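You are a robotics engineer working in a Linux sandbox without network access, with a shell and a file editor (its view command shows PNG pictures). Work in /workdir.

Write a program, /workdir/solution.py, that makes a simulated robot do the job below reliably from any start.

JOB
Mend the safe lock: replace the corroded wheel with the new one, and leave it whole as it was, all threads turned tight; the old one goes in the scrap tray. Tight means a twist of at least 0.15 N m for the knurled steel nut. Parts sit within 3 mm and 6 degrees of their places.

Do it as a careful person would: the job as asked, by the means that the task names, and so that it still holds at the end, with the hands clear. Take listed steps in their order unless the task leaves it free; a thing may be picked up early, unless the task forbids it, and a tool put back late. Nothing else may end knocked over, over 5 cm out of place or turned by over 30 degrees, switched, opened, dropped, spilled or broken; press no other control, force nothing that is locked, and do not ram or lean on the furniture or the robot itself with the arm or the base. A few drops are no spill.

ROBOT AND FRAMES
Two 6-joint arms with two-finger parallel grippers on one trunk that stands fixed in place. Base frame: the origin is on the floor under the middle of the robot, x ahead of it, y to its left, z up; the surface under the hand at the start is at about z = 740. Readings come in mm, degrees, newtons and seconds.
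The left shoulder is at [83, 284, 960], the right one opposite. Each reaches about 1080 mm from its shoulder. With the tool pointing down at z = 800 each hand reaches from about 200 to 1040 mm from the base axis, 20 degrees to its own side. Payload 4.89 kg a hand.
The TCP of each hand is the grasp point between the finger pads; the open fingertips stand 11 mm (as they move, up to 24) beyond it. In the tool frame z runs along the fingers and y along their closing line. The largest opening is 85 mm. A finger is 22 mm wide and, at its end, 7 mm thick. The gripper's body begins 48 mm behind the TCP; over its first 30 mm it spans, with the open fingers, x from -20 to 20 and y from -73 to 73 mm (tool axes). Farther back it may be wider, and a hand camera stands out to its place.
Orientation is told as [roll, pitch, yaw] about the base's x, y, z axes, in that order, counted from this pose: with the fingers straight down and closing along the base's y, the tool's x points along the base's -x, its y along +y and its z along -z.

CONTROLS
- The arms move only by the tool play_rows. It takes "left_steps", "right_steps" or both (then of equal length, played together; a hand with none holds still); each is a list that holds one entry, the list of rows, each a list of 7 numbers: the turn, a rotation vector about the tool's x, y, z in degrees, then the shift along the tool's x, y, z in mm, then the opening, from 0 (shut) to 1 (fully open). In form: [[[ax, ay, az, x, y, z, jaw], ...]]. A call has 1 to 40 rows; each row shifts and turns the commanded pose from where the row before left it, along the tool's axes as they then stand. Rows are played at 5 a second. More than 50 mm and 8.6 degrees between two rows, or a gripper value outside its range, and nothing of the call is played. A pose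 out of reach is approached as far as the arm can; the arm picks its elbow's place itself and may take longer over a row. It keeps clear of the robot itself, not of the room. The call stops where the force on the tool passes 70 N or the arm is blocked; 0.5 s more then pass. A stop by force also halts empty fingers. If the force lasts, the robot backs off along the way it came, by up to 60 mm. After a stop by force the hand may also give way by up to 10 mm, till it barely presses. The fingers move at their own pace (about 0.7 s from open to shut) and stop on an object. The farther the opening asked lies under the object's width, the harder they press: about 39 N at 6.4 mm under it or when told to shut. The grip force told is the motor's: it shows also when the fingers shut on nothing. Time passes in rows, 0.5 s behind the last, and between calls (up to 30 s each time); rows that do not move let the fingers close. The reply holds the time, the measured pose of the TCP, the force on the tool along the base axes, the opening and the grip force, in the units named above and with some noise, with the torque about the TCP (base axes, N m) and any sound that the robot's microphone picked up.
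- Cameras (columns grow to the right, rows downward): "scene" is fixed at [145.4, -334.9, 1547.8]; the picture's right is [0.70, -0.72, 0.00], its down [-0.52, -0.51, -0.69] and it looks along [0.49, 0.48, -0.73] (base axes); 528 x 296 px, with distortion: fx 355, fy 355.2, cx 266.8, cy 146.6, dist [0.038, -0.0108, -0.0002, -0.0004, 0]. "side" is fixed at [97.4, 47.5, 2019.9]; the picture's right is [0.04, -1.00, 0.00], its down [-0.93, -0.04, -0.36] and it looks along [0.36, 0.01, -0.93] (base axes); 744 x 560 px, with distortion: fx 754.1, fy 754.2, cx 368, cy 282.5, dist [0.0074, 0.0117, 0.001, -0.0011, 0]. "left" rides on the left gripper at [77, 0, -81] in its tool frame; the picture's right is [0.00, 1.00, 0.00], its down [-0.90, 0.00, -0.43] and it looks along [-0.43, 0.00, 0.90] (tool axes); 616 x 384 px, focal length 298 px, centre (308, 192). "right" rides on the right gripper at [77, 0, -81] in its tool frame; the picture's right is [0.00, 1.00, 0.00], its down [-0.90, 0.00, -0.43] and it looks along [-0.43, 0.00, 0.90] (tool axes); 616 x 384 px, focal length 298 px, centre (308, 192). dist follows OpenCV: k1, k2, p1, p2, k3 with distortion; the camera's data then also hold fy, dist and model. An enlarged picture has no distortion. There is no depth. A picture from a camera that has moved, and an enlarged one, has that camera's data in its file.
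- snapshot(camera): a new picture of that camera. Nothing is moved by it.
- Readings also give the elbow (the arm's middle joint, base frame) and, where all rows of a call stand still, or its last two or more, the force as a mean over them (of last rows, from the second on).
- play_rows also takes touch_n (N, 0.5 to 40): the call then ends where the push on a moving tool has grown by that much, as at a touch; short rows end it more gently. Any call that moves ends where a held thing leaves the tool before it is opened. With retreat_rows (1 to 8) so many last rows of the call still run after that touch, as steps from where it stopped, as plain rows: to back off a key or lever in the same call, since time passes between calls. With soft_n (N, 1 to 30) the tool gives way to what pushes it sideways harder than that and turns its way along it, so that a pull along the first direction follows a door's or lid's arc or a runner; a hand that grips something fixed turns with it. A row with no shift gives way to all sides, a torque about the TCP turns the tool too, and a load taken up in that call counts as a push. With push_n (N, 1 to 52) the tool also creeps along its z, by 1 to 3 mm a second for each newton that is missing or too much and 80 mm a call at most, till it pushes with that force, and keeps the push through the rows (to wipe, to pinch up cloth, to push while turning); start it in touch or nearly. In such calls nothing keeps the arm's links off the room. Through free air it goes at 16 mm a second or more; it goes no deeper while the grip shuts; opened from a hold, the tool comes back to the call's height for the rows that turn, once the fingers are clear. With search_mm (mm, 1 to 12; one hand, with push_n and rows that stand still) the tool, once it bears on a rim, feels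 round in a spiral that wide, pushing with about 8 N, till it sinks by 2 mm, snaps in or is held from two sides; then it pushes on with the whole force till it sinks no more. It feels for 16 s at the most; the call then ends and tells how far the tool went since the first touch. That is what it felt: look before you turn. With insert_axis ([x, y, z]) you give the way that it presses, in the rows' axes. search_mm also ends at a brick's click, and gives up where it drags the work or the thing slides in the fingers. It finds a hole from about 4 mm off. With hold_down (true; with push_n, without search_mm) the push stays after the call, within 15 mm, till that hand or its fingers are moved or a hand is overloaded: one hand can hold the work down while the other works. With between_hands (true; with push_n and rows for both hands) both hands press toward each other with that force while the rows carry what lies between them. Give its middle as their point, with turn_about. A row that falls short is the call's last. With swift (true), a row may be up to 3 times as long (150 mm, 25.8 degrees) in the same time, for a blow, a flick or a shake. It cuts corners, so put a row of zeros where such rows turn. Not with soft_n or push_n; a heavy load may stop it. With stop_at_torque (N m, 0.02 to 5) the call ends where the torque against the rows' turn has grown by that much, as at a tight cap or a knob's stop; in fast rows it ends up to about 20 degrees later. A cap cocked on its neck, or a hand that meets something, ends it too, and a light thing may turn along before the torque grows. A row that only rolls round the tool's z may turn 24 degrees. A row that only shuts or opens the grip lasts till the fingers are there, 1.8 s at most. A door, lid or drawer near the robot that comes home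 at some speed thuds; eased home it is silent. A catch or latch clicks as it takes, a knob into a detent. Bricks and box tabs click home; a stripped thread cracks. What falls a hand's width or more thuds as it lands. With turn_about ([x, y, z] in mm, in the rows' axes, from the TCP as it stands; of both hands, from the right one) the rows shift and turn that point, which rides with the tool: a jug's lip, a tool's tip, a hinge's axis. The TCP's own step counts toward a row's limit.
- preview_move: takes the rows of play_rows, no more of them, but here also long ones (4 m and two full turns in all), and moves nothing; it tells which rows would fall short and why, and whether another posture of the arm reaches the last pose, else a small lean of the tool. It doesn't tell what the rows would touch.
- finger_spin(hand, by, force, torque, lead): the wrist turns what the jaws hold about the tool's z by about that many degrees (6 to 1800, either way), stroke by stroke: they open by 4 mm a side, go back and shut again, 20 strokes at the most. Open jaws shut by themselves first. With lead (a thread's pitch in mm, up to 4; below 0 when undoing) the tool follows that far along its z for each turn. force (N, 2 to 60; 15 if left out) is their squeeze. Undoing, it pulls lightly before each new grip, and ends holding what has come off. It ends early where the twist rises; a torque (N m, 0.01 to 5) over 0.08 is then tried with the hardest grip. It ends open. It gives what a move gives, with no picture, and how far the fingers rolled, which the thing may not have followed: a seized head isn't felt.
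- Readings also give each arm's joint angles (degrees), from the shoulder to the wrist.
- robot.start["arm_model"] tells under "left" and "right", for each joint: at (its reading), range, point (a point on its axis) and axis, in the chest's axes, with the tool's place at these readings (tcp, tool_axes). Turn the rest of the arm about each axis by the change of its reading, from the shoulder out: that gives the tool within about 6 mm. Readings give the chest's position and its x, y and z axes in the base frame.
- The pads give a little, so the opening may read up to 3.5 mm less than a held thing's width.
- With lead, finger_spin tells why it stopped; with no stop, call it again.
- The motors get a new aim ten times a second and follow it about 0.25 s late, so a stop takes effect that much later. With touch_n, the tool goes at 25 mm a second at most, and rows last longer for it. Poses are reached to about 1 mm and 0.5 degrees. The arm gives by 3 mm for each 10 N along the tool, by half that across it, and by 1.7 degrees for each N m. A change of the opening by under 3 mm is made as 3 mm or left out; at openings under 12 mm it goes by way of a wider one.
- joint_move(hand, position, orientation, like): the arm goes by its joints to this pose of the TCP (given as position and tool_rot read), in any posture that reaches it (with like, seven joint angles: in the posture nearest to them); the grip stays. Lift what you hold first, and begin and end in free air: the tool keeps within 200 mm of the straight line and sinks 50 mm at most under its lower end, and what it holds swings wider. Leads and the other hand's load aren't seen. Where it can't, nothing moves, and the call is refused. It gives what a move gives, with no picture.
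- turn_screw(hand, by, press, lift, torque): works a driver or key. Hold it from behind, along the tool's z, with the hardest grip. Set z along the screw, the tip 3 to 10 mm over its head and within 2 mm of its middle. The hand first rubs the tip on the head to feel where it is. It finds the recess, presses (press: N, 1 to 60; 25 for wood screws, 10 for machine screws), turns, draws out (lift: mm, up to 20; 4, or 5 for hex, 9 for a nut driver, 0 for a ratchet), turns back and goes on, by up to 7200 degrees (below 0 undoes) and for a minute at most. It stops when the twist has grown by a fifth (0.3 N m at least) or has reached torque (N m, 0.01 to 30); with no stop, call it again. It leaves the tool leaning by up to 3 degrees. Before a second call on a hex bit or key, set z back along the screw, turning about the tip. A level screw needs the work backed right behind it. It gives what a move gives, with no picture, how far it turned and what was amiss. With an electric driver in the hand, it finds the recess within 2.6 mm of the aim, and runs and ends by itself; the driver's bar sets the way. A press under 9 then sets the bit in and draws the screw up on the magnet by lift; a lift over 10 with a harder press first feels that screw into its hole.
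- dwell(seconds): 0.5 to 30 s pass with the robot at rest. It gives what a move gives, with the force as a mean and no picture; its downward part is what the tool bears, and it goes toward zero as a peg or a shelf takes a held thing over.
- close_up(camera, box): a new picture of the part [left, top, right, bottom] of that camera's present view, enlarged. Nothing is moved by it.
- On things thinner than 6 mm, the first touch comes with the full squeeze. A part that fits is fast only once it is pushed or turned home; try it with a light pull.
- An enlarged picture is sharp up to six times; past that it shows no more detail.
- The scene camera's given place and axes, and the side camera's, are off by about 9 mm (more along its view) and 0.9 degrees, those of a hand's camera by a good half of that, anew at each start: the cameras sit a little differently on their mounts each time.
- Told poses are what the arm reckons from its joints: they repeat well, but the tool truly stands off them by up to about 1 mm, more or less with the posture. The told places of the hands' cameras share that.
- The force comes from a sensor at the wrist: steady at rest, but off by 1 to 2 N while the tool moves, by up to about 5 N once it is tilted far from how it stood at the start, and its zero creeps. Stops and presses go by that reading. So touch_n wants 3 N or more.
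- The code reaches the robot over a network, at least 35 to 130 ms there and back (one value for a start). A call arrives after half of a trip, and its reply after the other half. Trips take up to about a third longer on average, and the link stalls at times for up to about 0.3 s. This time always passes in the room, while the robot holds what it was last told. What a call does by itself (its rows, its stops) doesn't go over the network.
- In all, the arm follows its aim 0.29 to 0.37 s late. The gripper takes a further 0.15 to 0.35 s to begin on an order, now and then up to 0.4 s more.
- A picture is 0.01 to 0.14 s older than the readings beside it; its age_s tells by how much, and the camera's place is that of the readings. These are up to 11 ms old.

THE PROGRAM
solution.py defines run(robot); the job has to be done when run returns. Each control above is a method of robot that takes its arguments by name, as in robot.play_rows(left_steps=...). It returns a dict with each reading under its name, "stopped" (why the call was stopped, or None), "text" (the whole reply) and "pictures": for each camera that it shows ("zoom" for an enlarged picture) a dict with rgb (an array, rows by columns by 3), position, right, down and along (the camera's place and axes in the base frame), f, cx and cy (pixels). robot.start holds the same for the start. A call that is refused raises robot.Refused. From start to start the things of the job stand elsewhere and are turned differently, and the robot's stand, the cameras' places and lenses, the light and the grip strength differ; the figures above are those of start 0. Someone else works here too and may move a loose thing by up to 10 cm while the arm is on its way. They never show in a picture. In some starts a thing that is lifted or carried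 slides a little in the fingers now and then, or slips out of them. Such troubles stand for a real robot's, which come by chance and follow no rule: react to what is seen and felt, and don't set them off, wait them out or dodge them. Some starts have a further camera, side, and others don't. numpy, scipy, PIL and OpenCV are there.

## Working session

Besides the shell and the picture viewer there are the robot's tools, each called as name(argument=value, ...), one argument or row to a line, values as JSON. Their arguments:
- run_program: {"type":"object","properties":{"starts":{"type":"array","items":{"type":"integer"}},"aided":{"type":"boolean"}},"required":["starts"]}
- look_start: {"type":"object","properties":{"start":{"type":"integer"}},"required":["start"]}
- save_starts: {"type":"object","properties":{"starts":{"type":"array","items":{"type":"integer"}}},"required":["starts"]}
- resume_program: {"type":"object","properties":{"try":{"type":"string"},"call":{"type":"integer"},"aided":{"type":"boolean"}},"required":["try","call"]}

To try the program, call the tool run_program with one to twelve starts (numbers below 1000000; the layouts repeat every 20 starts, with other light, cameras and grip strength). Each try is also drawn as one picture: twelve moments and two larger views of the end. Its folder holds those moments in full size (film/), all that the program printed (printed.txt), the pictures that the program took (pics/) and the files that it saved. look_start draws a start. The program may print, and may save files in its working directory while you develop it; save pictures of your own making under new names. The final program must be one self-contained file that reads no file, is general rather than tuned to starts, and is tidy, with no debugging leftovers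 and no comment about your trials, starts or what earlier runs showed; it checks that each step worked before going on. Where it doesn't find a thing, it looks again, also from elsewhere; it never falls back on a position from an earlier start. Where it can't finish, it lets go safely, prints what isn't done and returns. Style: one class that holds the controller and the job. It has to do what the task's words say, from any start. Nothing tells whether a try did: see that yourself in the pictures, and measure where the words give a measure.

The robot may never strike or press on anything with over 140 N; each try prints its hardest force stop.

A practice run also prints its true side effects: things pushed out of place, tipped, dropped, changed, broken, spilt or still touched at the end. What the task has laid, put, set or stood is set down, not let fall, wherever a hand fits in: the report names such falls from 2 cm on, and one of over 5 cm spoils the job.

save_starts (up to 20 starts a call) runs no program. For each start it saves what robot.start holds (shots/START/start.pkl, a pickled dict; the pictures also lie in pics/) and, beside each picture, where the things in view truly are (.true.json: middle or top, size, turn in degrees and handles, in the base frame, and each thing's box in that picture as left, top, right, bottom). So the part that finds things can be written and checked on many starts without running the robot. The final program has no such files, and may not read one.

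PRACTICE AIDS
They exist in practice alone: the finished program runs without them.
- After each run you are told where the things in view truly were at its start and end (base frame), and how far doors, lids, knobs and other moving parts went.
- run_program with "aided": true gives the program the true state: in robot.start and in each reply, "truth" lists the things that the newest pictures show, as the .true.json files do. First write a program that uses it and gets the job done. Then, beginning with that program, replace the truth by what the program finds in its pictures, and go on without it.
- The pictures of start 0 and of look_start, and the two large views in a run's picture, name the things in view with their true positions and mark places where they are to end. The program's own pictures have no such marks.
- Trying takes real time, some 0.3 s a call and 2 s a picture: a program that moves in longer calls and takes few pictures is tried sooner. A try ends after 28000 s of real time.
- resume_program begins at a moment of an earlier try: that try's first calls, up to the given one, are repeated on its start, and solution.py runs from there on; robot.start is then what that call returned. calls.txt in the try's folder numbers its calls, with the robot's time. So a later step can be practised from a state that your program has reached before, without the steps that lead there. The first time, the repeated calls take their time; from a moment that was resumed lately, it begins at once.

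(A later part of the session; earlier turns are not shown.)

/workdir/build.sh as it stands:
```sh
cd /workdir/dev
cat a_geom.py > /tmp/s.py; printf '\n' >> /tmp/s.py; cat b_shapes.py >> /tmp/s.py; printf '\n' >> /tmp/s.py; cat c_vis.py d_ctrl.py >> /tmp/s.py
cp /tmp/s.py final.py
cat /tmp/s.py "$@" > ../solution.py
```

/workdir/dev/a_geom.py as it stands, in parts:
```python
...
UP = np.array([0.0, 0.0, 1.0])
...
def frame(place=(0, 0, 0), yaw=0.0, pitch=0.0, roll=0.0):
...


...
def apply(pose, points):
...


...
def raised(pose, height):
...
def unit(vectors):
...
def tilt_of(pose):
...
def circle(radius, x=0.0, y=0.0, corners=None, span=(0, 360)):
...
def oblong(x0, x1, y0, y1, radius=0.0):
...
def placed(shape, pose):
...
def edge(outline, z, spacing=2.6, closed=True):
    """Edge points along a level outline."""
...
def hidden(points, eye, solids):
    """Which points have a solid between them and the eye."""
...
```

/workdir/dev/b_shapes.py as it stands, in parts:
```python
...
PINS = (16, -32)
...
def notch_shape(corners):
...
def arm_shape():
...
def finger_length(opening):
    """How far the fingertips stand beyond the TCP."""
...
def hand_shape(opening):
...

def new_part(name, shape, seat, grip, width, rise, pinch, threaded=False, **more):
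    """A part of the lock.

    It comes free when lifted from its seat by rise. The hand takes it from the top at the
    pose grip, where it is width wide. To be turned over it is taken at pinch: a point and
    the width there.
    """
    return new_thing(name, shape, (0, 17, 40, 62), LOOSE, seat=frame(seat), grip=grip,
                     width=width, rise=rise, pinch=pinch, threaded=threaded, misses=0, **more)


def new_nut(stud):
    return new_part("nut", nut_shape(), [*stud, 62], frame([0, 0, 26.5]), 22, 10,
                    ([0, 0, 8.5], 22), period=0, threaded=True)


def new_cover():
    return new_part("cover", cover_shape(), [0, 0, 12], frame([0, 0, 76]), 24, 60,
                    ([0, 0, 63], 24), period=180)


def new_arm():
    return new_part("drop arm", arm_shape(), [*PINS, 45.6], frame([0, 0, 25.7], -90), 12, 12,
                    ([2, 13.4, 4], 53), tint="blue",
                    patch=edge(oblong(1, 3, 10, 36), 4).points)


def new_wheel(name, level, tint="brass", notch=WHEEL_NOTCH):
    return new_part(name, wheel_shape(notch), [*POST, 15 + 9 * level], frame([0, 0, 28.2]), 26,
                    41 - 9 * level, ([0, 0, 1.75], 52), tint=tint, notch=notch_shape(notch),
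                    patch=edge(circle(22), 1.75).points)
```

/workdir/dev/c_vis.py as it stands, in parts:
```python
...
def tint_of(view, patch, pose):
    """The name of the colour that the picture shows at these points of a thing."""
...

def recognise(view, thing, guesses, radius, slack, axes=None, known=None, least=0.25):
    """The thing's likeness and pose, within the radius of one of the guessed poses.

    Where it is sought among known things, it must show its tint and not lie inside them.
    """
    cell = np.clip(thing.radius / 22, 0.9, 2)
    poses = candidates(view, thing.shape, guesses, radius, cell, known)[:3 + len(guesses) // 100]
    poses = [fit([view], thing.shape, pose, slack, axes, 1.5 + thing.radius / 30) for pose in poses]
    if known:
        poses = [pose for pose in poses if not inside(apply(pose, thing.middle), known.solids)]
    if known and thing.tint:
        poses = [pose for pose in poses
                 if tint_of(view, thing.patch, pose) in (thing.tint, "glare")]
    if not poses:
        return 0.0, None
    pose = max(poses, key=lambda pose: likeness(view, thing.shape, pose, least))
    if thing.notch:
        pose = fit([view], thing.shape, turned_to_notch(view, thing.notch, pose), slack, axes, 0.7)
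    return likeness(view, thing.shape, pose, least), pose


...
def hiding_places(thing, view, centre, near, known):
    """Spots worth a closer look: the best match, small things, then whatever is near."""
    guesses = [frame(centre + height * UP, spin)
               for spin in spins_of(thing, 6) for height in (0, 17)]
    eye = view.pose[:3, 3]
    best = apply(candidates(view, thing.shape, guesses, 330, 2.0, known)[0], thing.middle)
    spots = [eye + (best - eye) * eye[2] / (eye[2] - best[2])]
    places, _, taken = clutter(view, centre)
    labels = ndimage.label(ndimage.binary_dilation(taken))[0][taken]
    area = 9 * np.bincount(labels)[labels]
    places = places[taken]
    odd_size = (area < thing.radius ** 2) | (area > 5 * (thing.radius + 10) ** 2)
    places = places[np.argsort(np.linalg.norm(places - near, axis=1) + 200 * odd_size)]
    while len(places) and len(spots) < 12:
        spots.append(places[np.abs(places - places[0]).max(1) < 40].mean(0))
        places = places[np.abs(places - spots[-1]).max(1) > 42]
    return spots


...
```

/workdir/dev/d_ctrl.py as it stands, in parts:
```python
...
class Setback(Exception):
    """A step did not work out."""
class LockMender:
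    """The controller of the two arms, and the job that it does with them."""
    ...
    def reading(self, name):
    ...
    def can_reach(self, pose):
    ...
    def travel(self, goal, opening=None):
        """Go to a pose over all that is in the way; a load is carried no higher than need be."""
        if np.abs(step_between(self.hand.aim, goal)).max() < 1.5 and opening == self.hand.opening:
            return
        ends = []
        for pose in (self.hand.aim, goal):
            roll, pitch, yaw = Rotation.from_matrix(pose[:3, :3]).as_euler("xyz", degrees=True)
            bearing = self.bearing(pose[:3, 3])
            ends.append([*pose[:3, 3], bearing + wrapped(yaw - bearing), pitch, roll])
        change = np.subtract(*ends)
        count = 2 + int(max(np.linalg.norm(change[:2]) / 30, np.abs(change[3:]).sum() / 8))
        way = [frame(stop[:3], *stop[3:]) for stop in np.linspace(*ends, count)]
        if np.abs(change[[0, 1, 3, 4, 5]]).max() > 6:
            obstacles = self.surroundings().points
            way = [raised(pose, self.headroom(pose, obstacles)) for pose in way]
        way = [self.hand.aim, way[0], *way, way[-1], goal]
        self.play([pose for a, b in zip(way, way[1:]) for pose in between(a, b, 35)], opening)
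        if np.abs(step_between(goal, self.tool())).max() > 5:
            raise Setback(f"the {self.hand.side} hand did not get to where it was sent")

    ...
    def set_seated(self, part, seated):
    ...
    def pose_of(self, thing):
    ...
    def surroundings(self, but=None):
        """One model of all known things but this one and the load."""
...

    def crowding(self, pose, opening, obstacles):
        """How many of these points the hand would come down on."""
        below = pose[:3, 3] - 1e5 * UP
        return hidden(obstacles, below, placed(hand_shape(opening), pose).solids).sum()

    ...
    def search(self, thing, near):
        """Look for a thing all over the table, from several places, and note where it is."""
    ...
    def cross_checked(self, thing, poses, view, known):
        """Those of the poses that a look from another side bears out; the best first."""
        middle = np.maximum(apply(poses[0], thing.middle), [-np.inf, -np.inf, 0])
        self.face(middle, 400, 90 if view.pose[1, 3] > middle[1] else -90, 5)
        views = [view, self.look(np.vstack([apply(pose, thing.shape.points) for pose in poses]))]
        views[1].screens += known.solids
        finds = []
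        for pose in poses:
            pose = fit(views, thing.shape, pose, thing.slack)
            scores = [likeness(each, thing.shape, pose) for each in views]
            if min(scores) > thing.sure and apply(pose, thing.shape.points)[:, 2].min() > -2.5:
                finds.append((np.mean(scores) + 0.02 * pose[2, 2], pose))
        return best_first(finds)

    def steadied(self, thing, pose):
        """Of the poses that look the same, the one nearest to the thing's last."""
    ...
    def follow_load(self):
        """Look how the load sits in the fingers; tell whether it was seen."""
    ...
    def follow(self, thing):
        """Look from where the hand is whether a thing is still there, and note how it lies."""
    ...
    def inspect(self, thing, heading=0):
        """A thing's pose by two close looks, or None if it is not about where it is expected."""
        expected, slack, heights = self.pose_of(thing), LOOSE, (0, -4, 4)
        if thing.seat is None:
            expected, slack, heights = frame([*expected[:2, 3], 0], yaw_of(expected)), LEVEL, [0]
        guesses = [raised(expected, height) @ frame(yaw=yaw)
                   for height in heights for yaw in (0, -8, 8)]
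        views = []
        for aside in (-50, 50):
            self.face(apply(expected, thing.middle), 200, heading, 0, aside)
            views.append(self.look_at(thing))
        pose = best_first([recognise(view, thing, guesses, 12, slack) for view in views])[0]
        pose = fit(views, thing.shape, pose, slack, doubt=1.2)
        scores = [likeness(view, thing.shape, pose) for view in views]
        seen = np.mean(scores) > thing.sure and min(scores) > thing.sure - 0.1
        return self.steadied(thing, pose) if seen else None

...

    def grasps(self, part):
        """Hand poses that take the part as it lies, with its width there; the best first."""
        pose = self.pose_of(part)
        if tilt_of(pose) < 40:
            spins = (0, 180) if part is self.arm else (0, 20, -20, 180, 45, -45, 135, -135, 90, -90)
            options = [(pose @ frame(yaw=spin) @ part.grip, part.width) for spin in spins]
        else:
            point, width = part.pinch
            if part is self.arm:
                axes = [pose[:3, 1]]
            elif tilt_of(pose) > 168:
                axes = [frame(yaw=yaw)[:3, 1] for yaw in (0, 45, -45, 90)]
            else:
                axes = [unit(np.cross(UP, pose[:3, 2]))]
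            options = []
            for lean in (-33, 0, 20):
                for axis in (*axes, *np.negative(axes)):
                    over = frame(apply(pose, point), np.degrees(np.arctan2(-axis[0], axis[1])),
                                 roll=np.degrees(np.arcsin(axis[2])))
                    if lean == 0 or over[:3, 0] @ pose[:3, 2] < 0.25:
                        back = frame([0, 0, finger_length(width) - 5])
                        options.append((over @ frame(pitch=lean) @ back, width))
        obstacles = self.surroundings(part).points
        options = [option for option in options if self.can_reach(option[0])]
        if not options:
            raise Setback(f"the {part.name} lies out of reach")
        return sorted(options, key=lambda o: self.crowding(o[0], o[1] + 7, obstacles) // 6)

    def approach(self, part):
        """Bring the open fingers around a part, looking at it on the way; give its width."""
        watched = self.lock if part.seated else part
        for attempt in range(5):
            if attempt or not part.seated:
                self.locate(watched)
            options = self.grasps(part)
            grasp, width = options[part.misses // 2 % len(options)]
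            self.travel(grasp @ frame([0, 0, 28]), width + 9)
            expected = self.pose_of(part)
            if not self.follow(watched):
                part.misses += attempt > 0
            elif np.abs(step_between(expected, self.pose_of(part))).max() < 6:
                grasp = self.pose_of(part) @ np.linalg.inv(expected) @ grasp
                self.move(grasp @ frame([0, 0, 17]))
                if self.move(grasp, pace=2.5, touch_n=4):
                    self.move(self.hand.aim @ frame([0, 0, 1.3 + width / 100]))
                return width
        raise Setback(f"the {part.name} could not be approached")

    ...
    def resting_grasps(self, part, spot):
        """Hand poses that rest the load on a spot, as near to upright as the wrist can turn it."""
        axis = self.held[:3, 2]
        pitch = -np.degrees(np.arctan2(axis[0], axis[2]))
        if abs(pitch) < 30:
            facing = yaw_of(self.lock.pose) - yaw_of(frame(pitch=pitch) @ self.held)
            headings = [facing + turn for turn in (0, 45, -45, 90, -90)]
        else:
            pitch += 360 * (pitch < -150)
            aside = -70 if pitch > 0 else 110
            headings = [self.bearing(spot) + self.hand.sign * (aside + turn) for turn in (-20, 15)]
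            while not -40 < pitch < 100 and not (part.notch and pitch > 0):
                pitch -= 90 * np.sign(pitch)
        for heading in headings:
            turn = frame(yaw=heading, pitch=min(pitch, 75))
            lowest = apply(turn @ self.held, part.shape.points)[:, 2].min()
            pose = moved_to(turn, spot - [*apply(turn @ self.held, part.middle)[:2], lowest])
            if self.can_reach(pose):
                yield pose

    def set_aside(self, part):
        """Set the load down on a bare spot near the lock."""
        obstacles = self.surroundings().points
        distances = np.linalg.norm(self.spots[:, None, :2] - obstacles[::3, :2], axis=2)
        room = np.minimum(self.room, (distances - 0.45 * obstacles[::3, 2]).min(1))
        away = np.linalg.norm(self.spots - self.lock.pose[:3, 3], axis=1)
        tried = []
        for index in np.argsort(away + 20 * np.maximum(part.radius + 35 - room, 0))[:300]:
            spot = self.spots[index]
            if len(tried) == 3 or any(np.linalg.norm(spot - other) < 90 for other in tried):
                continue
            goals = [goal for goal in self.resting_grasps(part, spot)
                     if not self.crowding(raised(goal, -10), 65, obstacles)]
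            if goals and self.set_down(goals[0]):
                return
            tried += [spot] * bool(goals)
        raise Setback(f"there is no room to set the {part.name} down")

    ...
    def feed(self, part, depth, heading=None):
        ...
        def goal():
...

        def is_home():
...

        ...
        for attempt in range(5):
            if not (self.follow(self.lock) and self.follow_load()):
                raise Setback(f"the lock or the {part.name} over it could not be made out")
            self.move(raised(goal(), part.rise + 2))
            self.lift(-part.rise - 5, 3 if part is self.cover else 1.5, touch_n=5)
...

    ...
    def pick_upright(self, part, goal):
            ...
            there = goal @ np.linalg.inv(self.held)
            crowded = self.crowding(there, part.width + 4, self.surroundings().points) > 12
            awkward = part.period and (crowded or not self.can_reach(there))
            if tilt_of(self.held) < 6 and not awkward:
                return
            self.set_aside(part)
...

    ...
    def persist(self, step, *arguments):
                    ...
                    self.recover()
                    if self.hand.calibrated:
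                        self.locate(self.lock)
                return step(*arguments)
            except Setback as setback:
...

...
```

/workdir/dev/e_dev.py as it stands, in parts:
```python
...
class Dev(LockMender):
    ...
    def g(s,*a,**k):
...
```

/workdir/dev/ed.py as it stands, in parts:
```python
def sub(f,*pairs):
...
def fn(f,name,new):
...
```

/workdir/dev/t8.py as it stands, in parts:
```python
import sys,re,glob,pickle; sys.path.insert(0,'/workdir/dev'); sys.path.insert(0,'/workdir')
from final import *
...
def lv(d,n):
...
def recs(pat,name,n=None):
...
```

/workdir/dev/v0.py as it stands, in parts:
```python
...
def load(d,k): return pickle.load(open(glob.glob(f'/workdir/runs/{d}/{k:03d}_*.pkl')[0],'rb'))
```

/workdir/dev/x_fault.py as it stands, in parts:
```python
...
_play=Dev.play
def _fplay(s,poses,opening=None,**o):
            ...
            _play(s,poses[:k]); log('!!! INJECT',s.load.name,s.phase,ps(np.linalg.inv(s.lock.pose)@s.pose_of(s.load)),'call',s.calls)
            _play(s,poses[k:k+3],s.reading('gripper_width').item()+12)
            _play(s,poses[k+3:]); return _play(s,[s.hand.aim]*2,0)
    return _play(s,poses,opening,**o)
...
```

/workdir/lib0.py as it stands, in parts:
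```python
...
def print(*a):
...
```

View /workdir/pics/m.png

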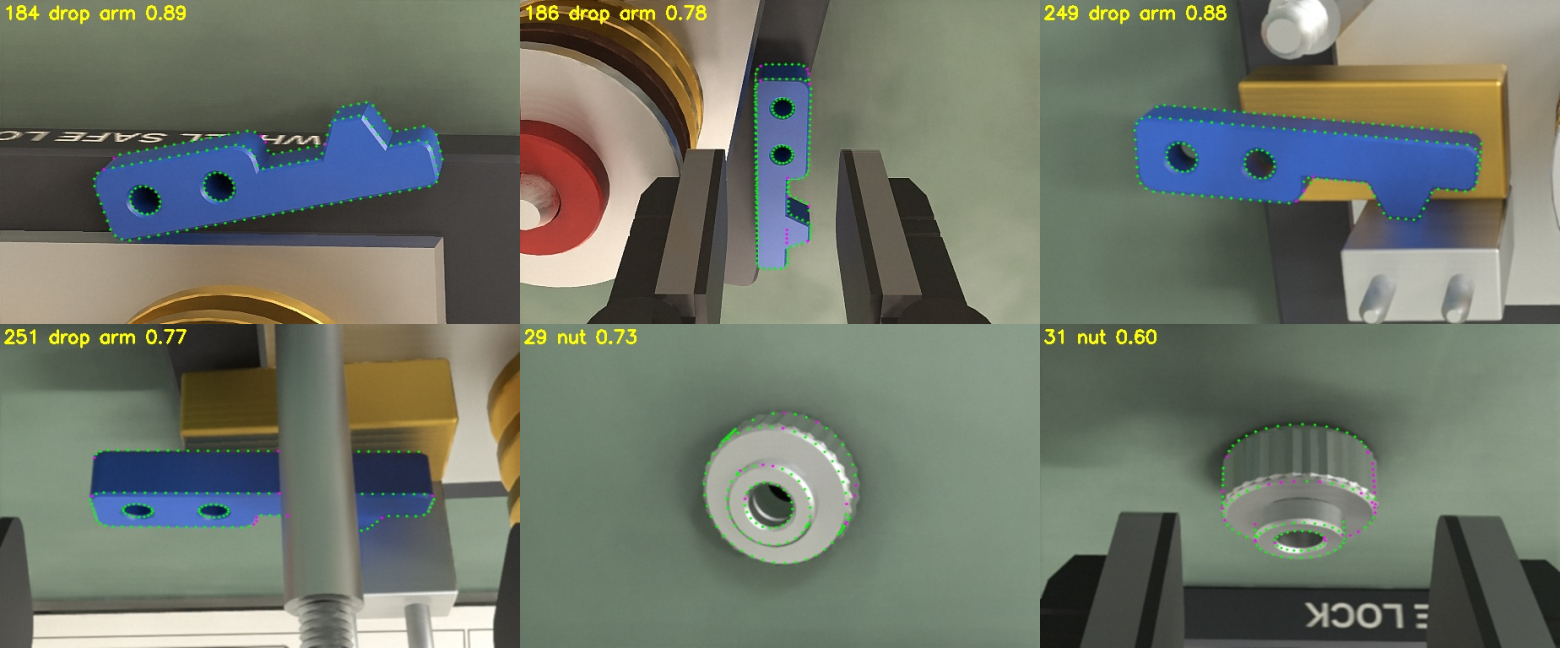

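```bash
cd /workdir/dev && cat > /tmp/e2.py <<'EOF'
import sys; sys.path.insert(0,'/workdir/dev')
from ed import *
fn('a_geom.py','inside','''
def inside(points, solids):
    result = np.zeros(len(points), bool)
    for planes in solids:
        result |= (points @ planes[:, :3].T + planes[:, 3]).max(1) < 0
    return result
''')
sub('b_shapes.py',
'grip, width, rise, pinch, threaded','grip, width, rise, pinches, threaded',
'''pose grip, where it is width wide. To be turned over it is taken at pinch: a point and
    the width there.''','''pose grip, where it is width wide. Pinches are other holds: a point, the closing line
    (None where the part is round) and the width there. The first serves to turn it over.''',
'''                     width=width, rise=rise, pinch=pinch, threaded=threaded, misses=0, **more)''',
'''                     width=width, rise=rise, pinches=pinches, threaded=threaded, misses=0, **more)''',
'([0, 0, 8.5], 22), period','[([0, 0, 8.5], None, 22)], period',
'([0, 0, 63], 24), period','[([0, 0, 63], None, 24)], period',
'''    return new_part("drop arm", arm_shape(), [*PINS, 45.6], frame([0, 0, 25.7], -90), 12, 12,
                    ([2, 13.4, 4], 53), tint="blue",
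                    patch=edge(oblong(1, 3, 10, 36), 4).points)''',
'''    pinches = [([2, 13.4, 4], [0, 1, 0], 53), ([0, -4, 4], [1, 0, 0], 12),
               ([-0.4, 28, 4], [1, 0, 0], 13)]
    return new_part("drop arm", arm_shape(), [*PINS, 45.6], frame([0, 0, 25.7], -90), 12, 12,
                    pinches, tint="blue", patch=edge(oblong(1, 3, 10, 36), 4).points)''',
'''                    41 - 9 * level, ([0, 0, 1.75], 52), tint=tint, notch=notch_shape(notch),
                    patch=edge(circle(22), 1.75).points)''',
'''                    41 - 9 * level, [([0, 0, 1.75], None, 52)], tint=tint,
                    notch=notch_shape(notch), patch=edge(circle(22), 1.75).points)


def top_grasps(part, pose):
    """Hand poses that take a part from its top, each with the width there."""
    spins = (0, 20, -20, 180, 45, -45, 135, -135, 90, -90)
    if part.pinches[0][1]:
        spins = (0, 180)
    return [(pose @ frame(yaw=spin) @ part.grip, part.width) for spin in spins]


def pinch_grasps(part, pose, pinch, lean, shift):
    """Hand poses for a pinch, leaning about the closing line and shifted across it."""
    point, line, width = pinch
    if line:
        axes = [pose[:3, :3] @ line]
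    elif abs(pose[2, 2]) > 0.98:
        axes = [frame(yaw=yaw)[:3, 1] for yaw in (0, 45, -45, 90)]
    else:
        axes = [unit(np.cross(UP, pose[:3, 2]))]
    length = finger_length(width)
    ground = max(apply(pose, part.shape.points)[:, 2].min(), 0)
    grasps = []
    for x, y, z in (*axes, *np.negative(axes)):
        grasp = (frame(apply(pose, point), np.degrees(np.arctan2(-x, y)),
                       roll=np.degrees(np.arctan2(z, np.hypot(x, y))))
                 @ frame(pitch=lean) @ frame([shift, 0, length - 5]))
        tips = apply(grasp, [[side, 0, -length] for side in (-11, 11)])
        turns_it_up = lean == 0 or np.cross([x, y, z], UP) @ pose[:3, 2] < 0.25
        if abs(z) < 0.7 and turns_it_up:
            grasps.append((raised(grasp, max(ground + 1.2 - tips[:, 2].min(), 0)), width))
    return grasps


def all_grasps(part, pose):
    """All the ways to take a part as it lies, the most useful first."""
    grasps, stances = [], [(0, 0), (0, 7), (0, -7)]
    if tilt_of(pose) < 40:
        grasps += top_grasps(part, pose)
    else:
        for stance in ((-33, 5), (0, 0), (20, -4)):
            grasps += pinch_grasps(part, pose, part.pinches[0], *stance)
    for pinch in part.pinches:
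        for stance in stances:
            grasps += pinch_grasps(part, pose, pinch, *stance)
    return grasps''')
sub('c_vis.py',
'''        poses = [pose for pose in poses if not inside(apply(pose, thing.middle), known.solids)]''',
'''        poses = [pose for pose in poses if has_room(thing, pose, known)]''',
'''def recognise(view''','''def has_room(thing, pose, known):
    """Whether a thing can lie so, rather than being a known thing seen once more."""
    body = apply(pose, thing.middle + 0.8 * (thing.shape.points - thing.middle))
    return inside(body, known.solids).mean() < 0.35


def recognise(view''')
sub('d_ctrl.py',
'''            if min(scores) > thing.sure and apply(pose, thing.shape.points)[:, 2].min() > -2.5:
''','''            sunken = apply(pose, thing.shape.points)[:, 2].min() < -3.5
            if min(scores) > thing.sure and has_room(thing, pose, known) and not sunken:
''',
'''        return self.steadied(thing, pose) if seen else None''',
'''        if seen and (thing.seat is None or has_room(thing, pose, self.surroundings(thing))):
            return self.steadied(thing, pose)
        return None''',
'options[part.misses // 2 % len(options)]','options[part.misses ** 2 // 3 % len(options)]',
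'''        pitch = -np.degrees(np.arctan2(axis[0], axis[2]))
''','''        pitch = -np.degrees(np.arctan2(axis[0], axis[2]))
        if abs(self.reading("gripper_width") - part.pinches[0][2]) > 5:
            pitch = (pitch + 45) % 90 - 45
''',
'''        obstacles = self.surroundings().points
        distances''','''        known = self.surroundings()
        obstacles = known.points
        distances''',
'raised(goal, -10), 65, obstacles)','raised(goal, -10), 65, known)',
'''            crowded = self.crowding(there, part.width + 4, self.surroundings().points) > 12
            awkward = part.period and (crowded or not self.can_reach(there))
            if tilt_of(self.held) < 6 and not awkward:
''','''            crowded = self.crowding(there, part.width + 4, self.surroundings()) > 12
            awkward = part.period and (crowded or not self.can_reach(there))
            square = tilt_of(self.held) < 6 and np.linalg.norm(self.held[:2, 3]) < 6
            if square and self.reading("gripper_width") < part.width + 3 and not awkward:
''',
'''                    if self.hand.calibrated:
                        self.locate(self.lock)
''','''                    if self.hand.calibrated:
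                        self.locate(self.lock, search=False)
''',
'''            if not (self.follow(self.lock) and self.follow_load()):
                raise Setback(f"the lock or the {part.name} over it could not be made out")
''','''            if not self.follow(self.lock):
                self.set_aside(part)
                self.locate(self.lock)
                raise Setback("the lock was not seen where it was expected")
            if not self.follow_load():
                raise Setback(f"the {part.name} in the fingers could not be made out")
''')
fn('d_ctrl.py','locate','''
    def locate(self, thing, search=True):
        """Measure with the empty hand where a thing is, and search if it has gone."""
        pose = self.inspect(thing)
        if pose is None and search:
            self.search(thing, apply(thing.pose, thing.middle))
            pose = self.inspect(thing)
        thing.pose = thing.pose if pose is None else pose
''')
fn('d_ctrl.py','crowding','''
    def crowding(self, pose, opening, known):
        """At how many points the hand would come down on the known things."""
        tips = apply(pose, [[x, side * (opening / 2 + out), 1.5 - finger_length(opening)]
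                            for x in range(-10, 11, 5) for side in (-1, 1) for out in (1, 6)])
        hand = placed(hand_shape(opening), pose)
        return (hidden(known.points, pose[:3, 3] - 1e5 * UP, hand.solids).sum()
                + hidden(tips, pose[:3, 3] + 1e5 * UP, known.solids).sum())
''')
fn('d_ctrl.py','grasps','''
    def grasps(self, part):
        """Hand poses within reach that take a part, with its width there; the best first."""
        known = self.surroundings(part)
        options = [(grasp, width) for grasp, width in all_grasps(part, self.pose_of(part))
                   if self.can_reach(grasp)]
        if not options:
            raise Setback(f"the {part.name} lies out of reach")
        return sorted(options, key=lambda o: self.crowding(o[0], o[1] + 7, known) // 4)
''')
sub('c_vis.py',
'''    spots = [eye + (best - eye) * eye[2] / (eye[2] - best[2])]''','''    spots = [eye + (best - eye) * eye[2] / (eye[2] - best[2]), near]''',
'''the best match, small things, then whatever is near.''','''the best match, the place near, then what lies around it.''')
sub('x_fault.py','''            _play(s,poses[k:k+3],s.reading('gripper_width').item()+12)
            _play(s,poses[k+3:]); return''','''            _play(s,poses[k:k+1],s.reading('gripper_width').item()+12)
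            return''')
EOF
python3 /tmp/e2.py && cd .. && sh build.sh e_dev.py x_fault.py && cat > dev/t12.py <<'EOF'
from t8 import *
import collections
st=pickle.load(open('/workdir/shots/0/start.pkl','rb'))
m=LockMender(SimpleNamespace(start=st)); m.lock.pose=frame([635,20,0])
def ps(P):
    r,p,y=Rotation.from_matrix(P[:3,:3]).as_euler('xyz',degrees=True); return '[%.0f %.0f %.1f|r%.0f p%.0f y%.0f]'%(*P[:3,3],r,p,y)
def show(p):
    k=m.surroundings(p); g=m.grasps(p); print(p.name,len(g),*['%s w%d c%d'%(ps(a),w,m.crowding(a,w+7,k)) for a,w in g[:4]])
for p in m.parts[:-1]:
    show(p); print('    std',[m.crowding(a,w+7,m.surroundings(p)) for a,w in top_grasps(p,m.pose_of(p))],[m.crowding(a,w+4,m.surroundings(p)) for a,w in top_grasps(p,m.pose_of(p))]); m.set_seated(p,False); p.pose=None
for p in (m.cam,*m.wheels): m.set_seated(p,True)
for P in (frame([574,18,0],12),frame([573,17,0],154),frame([591,29,12],11),frame([635,-44,34.3],174,0,180),frame([500,0,8],0,180),frame([500,0,6],0,90)):
    m.arm.pose=P; show(m.arm)
m.arm.pose=None; m.set_seated(m.cover,True); n=m.nuts[0]
for P in (frame([575.5,20,0]),frame([500,0,13],0,180),frame([500,0,11],0,90),frame([611,20,62])):
    n.pose=P; show(n)
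C=collections.defaultdict(collections.Counter)
for nm,t in (('drive cam',m.cam),('new wheel',m.spare),('corroded wheel',m.spare),('drop arm',m.arm)):
    for d,k,s,P in recs('015',nm,9):
        if s>.6: C[nm][tint_of(lv(d,k),t.patch,P)]+=1
print(dict(C))
EOF
cd dev && python3 t12.py | sed 's/np.int64//g'
```

```text
nut 30 [608 -22 88.5|r0 p0 y0] w22 c0 [608 -22 88.5|r0 p0 y20] w22 c0 [608 -22 88.5|r0 p0 y-20] w22 c0 [608 -22 88.5|r0 p0 y180] w22 c0
    std [(0), (0), (0), (0), (0), (0), (0), (0), (0), (0)] [(0), (0), (0), (0), (0), (0), (0), (0), (0), (0)]
nut 34 [662 62 88.5|r0 p0 y0] w22 c0 [662 62 88.5|r0 p0 y20] w22 c0 [662 62 88.5|r0 p0 y-20] w22 c0 [662 62 88.5|r0 p0 y180] w22 c0
    std [(0), (0), (0), (0), (0), (0), (0), (0), (0), (0)] [(0), (0), (0), (0), (0), (0), (0), (0), (0), (0)]
cover 34 [635 20 88.0|r0 p0 y0] w24 c0 [635 20 88.0|r0 p0 y20] w24 c0 [635 20 88.0|r0 p0 y-20] w24 c0 [635 20 88.0|r0 p0 y180] w24 c0
    std [(0), (0), (0), (0), (0), (0), (0), (0), (0), (0)] [(0), (0), (0), (0), (0), (0), (0), (0), (0), (0)]
drop arm 20 [651 -12 71.3|r0 p0 y-90] w12 c0 [651 -12 71.3|r0 p0 y90] w12 c0 [660 1 67.5|r0 p0 y0] w53 c0 [660 1 67.5|r0 p0 y180] w53 c0
    std [(0), (0)] [(0), (0)]
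drive cam 34 [635 34 70.2|r0 p0 y0] w26 c0 [635 34 70.2|r0 p0 y20] w26 c0 [635 34 70.2|r0 p0 y-20] w26 c0 [635 34 70.2|r0 p0 y180] w26 c0
    std [(0), (0), (0), (0), (0), (1), (1), (1), (0), (0)] [(0), (0), (0), (0), (0), (1), (1), (1), (0), (0)]
wheel 34 [635 34 61.2|r0 p0 y0] w26 c0 [635 34 61.2|r0 p0 y20] w26 c0 [635 34 61.2|r0 p0 y-20] w26 c0 [635 34 61.2|r0 p0 y180] w26 c0
    std [(0), (0), (0), (0), (0), (1), (1), (1), (1), (0)] [(0), (0), (0), (0), (0), (1), (1), (1), (1), (0)]
wheel 34 [635 34 52.2|r0 p0 y0] w26 c0 [635 34 52.2|r0 p0 y20] w26 c0 [635 34 52.2|r0 p0 y180] w26 c0 [635 34 52.2|r0 p0 y45] w26 c0
    std [(0), (0), (5), (0), (0), (17), (17), (1), (1), (0)] [(0), (0), (5), (0), (0), (15), (15), (1), (1), (0)]
wheel 34 [635 34 43.2|r0 p0 y0] w26 c0 [635 34 43.2|r0 p0 y20] w26 c2 [635 34 43.2|r0 p0 y180] w26 c0 [635 34 43.2|r0 p0 y45] w26 c0
    std [(0), (2), (10), (0), (0), (26), (26), (1), (1), (0)] [(0), (0), (10), (0), (0), (22), (22), (1), (1), (0)]
drop arm 20 [566 30 21.9|r0 p0 y-168] w53 c0 [566 30 21.9|r0 p0 y12] w53 c0 [566 52 25.6|r0 p0 y102] w13 c7 [566 52 25.6|r0 p0 y-78] w13 c7
drop arm 17 [559 9 21.9|r0 p0 y-26] w53 c0 [565 6 21.9|r0 p0 y-26] w53 c9 [572 3 21.9|r0 p0 y-26] w53 c12 [575 21 25.6|r0 p0 y64] w12 c13
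drop arm 20 [584 41 33.9|r0 p0 y-169] w53 c2 [584 41 33.9|r0 p0 y11] w53 c2 [590 43 33.9|r0 p0 y11] w53 c4 [590 43 33.9|r0 p0 y-169] w53 c4
drop arm 24 [635 -48 51.9|r0 p0 y84] w12 c0 [635 -48 51.9|r0 p0 y-96] w12 c0 [634 -55 51.9|r0 p0 y-96] w12 c0 [634 -55 51.9|r0 p0 y84] w12 c0
drop arm 24 [494 13 24.6|r0 p-33 y0] w53 c0 [498 13 21.9|r0 p0 y0] w53 c0 [498 13 21.9|r0 p0 y180] w53 c0 [500 13 24.4|r0 p20 y0] w53 c0
drop arm 10 [504 13 21.7|r0 p0 y0] w53 c0 [504 13 21.7|r0 p0 y180] w53 c0 [502 13 24.2|r0 p20 y180] w53 c0 [504 13 21.7|r0 p0 y0] w53 c0
nut 34 [576 20 26.5|r0 p0 y0] w22 c0 [576 20 26.5|r0 p0 y180] w22 c0 [576 20 27.7|r0 p0 y0] w22 c0 [576 20 27.7|r0 p0 y180] w22 c0
nut 42 [494 0 27.5|r0 p-33 y0] w22 c0 [496 -4 27.5|r0 p-33 y45] w22 c0 [496 4 27.5|r-0 p-33 y-45] w22 c0 [500 -6 27.5|r0 p-33 y90] w22 c0
nut 10 [508 0 30.2|r0 p0 y0] w22 c0 [508 0 30.2|r0 p0 y180] w22 c0 [506 0 30.4|r0 p20 y180] w22 c0 [508 0 30.2|r0 p0 y0] w22 c0
nut 34 [611 20 88.5|r0 p0 y0] w22 c0 [611 20 88.5|r0 p0 y20] w22 c0 [611 20 88.5|r0 p0 y-20] w22 c0 [611 20 88.5|r0 p0 y180] w22 c0
{'drive cam': Counter({'steel': 32, 'glare': 18}), 'new wheel': Counter({'brass': 46, 'glare': 2}), 'corroded wheel': Counter({'rust': 48}), 'drop arm': Counter({'blue': 48})}
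```

```bash
cd /workdir/dev && cat > /tmp/e3.py <<'EOF'
import sys; sys.path.insert(0,'/workdir/dev')
from ed import *
sub('d_ctrl.py',
'''        return sorted(options, key=lambda o: self.crowding(o[0], o[1] + 7, known) // 4)''',
'''        return sorted(options, key=lambda option: sum(
            self.crowding(option[0] @ frame([x, 0, 0]), option[1] + 7, known)
            for x in (-1.5, 1.5)) // 6)''')
EOF
python3 /tmp/e3.py && cd .. && sh build.sh e_dev.py x_fault.py && cd dev && python3 t12.py | grep -v std | cut -c1-110; df -h /workdir | tail -1; du -sh /workdir/runs
```

```text
nut 30 [608 -22 88.5|r0 p0 y0] w22 c0 [608 -22 88.5|r0 p0 y20] w22 c0 [608 -22 88.5|r0 p0 y-20] w22 c0 [608 -2
nut 34 [662 62 88.5|r0 p0 y0] w22 c0 [662 62 88.5|r0 p0 y20] w22 c0 [662 62 88.5|r0 p0 y-20] w22 c0 [662 62 88
cover 34 [635 20 88.0|r0 p0 y0] w24 c0 [635 20 88.0|r0 p0 y20] w24 c0 [635 20 88.0|r0 p0 y-20] w24 c0 [635 20 
drop arm 20 [651 -12 71.3|r0 p0 y-90] w12 c0 [651 -12 71.3|r0 p0 y90] w12 c0 [660 1 67.5|r0 p0 y0] w53 c0 [660
drive cam 34 [635 34 70.2|r0 p0 y0] w26 c0 [635 34 70.2|r0 p0 y20] w26 c0 [635 34 70.2|r0 p0 y-20] w26 c0 [635
wheel 34 [635 34 61.2|r0 p0 y0] w26 c0 [635 34 61.2|r0 p0 y20] w26 c0 [635 34 61.2|r0 p0 y-20] w26 c0 [635 34 
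wheel 34 [635 34 52.2|r0 p0 y0] w26 c0 [635 34 52.2|r0 p0 y20] w26 c0 [635 34 52.2|r0 p0 y180] w26 c0 [635 34 
wheel 34 [635 34 43.2|r0 p0 y20] w26 c2 [635 34 43.2|r0 p0 y45] w26 c0 [635 34 43.2|r0 p0 y-135] w26 c1 [635 3
drop arm 20 [566 30 21.9|r0 p0 y-168] w53 c0 [566 30 21.9|r0 p0 y12] w53 c0 [568 45 25.6|r0 p0 y-78] w13 c8 [5
drop arm 17 [559 9 21.9|r0 p0 y-26] w53 c0 [565 6 21.9|r0 p0 y-26] w53 c9 [572 3 21.9|r0 p0 y-26] w53 c12 [575
drop arm 20 [584 41 33.9|r0 p0 y-169] w53 c2 [584 41 33.9|r0 p0 y11] w53 c2 [590 43 33.9|r0 p0 y11] w53 c4 [59
drop arm 24 [635 -48 51.9|r0 p0 y84] w12 c0 [635 -48 51.9|r0 p0 y-96] w12 c0 [634 -55 51.9|r0 p0 y-96] w12 c0 
drop arm 24 [494 13 24.6|r0 p-33 y0] w53 c0 [498 13 21.9|r0 p0 y0] w53 c0 [498 13 21.9|r0 p0 y180] w53 c0 [500
drop arm 10 [504 13 21.7|r0 p0 y0] w53 c0 [504 13 21.7|r0 p0 y180] w53 c0 [502 13 24.2|r0 p20 y180] w53 c0 [50
nut 34 [568 20 27.7|r0 p0 y180] w22 c0 [568 20 27.7|r0 p0 y0] w22 c0 [576 20 26.5|r0 p0 y0] w22 c0 [576 20 26.
nut 42 [494 0 27.5|r0 p-33 y0] w22 c0 [496 -4 27.5|r0 p-33 y45] w22 c0 [496 4 27.5|r-0 p-33 y-45] w22 c0 [500 
nut 10 [508 0 30.2|r0 p0 y0] w22 c0 [508 0 30.2|r0 p0 y180] w22 c0 [506 0 30.4|r0 p20 y180] w22 c0 [508 0 30.2
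nut 34 [611 20 88.5|r0 p0 y0] w22 c0 [611 20 88.5|r0 p0 y20] w22 c0 [611 20 88.5|r0 p0 y-20] w22 c0 [611 20 88
{'drive cam': Counter({'steel': 32, 'glare': 18}), 'new wheel': Counter({'brass': 46, 'glare': 2}), 'corroded 
/dev/vda        252G  9.5G   72G  12% /
8.0G	/workdir/runs
```

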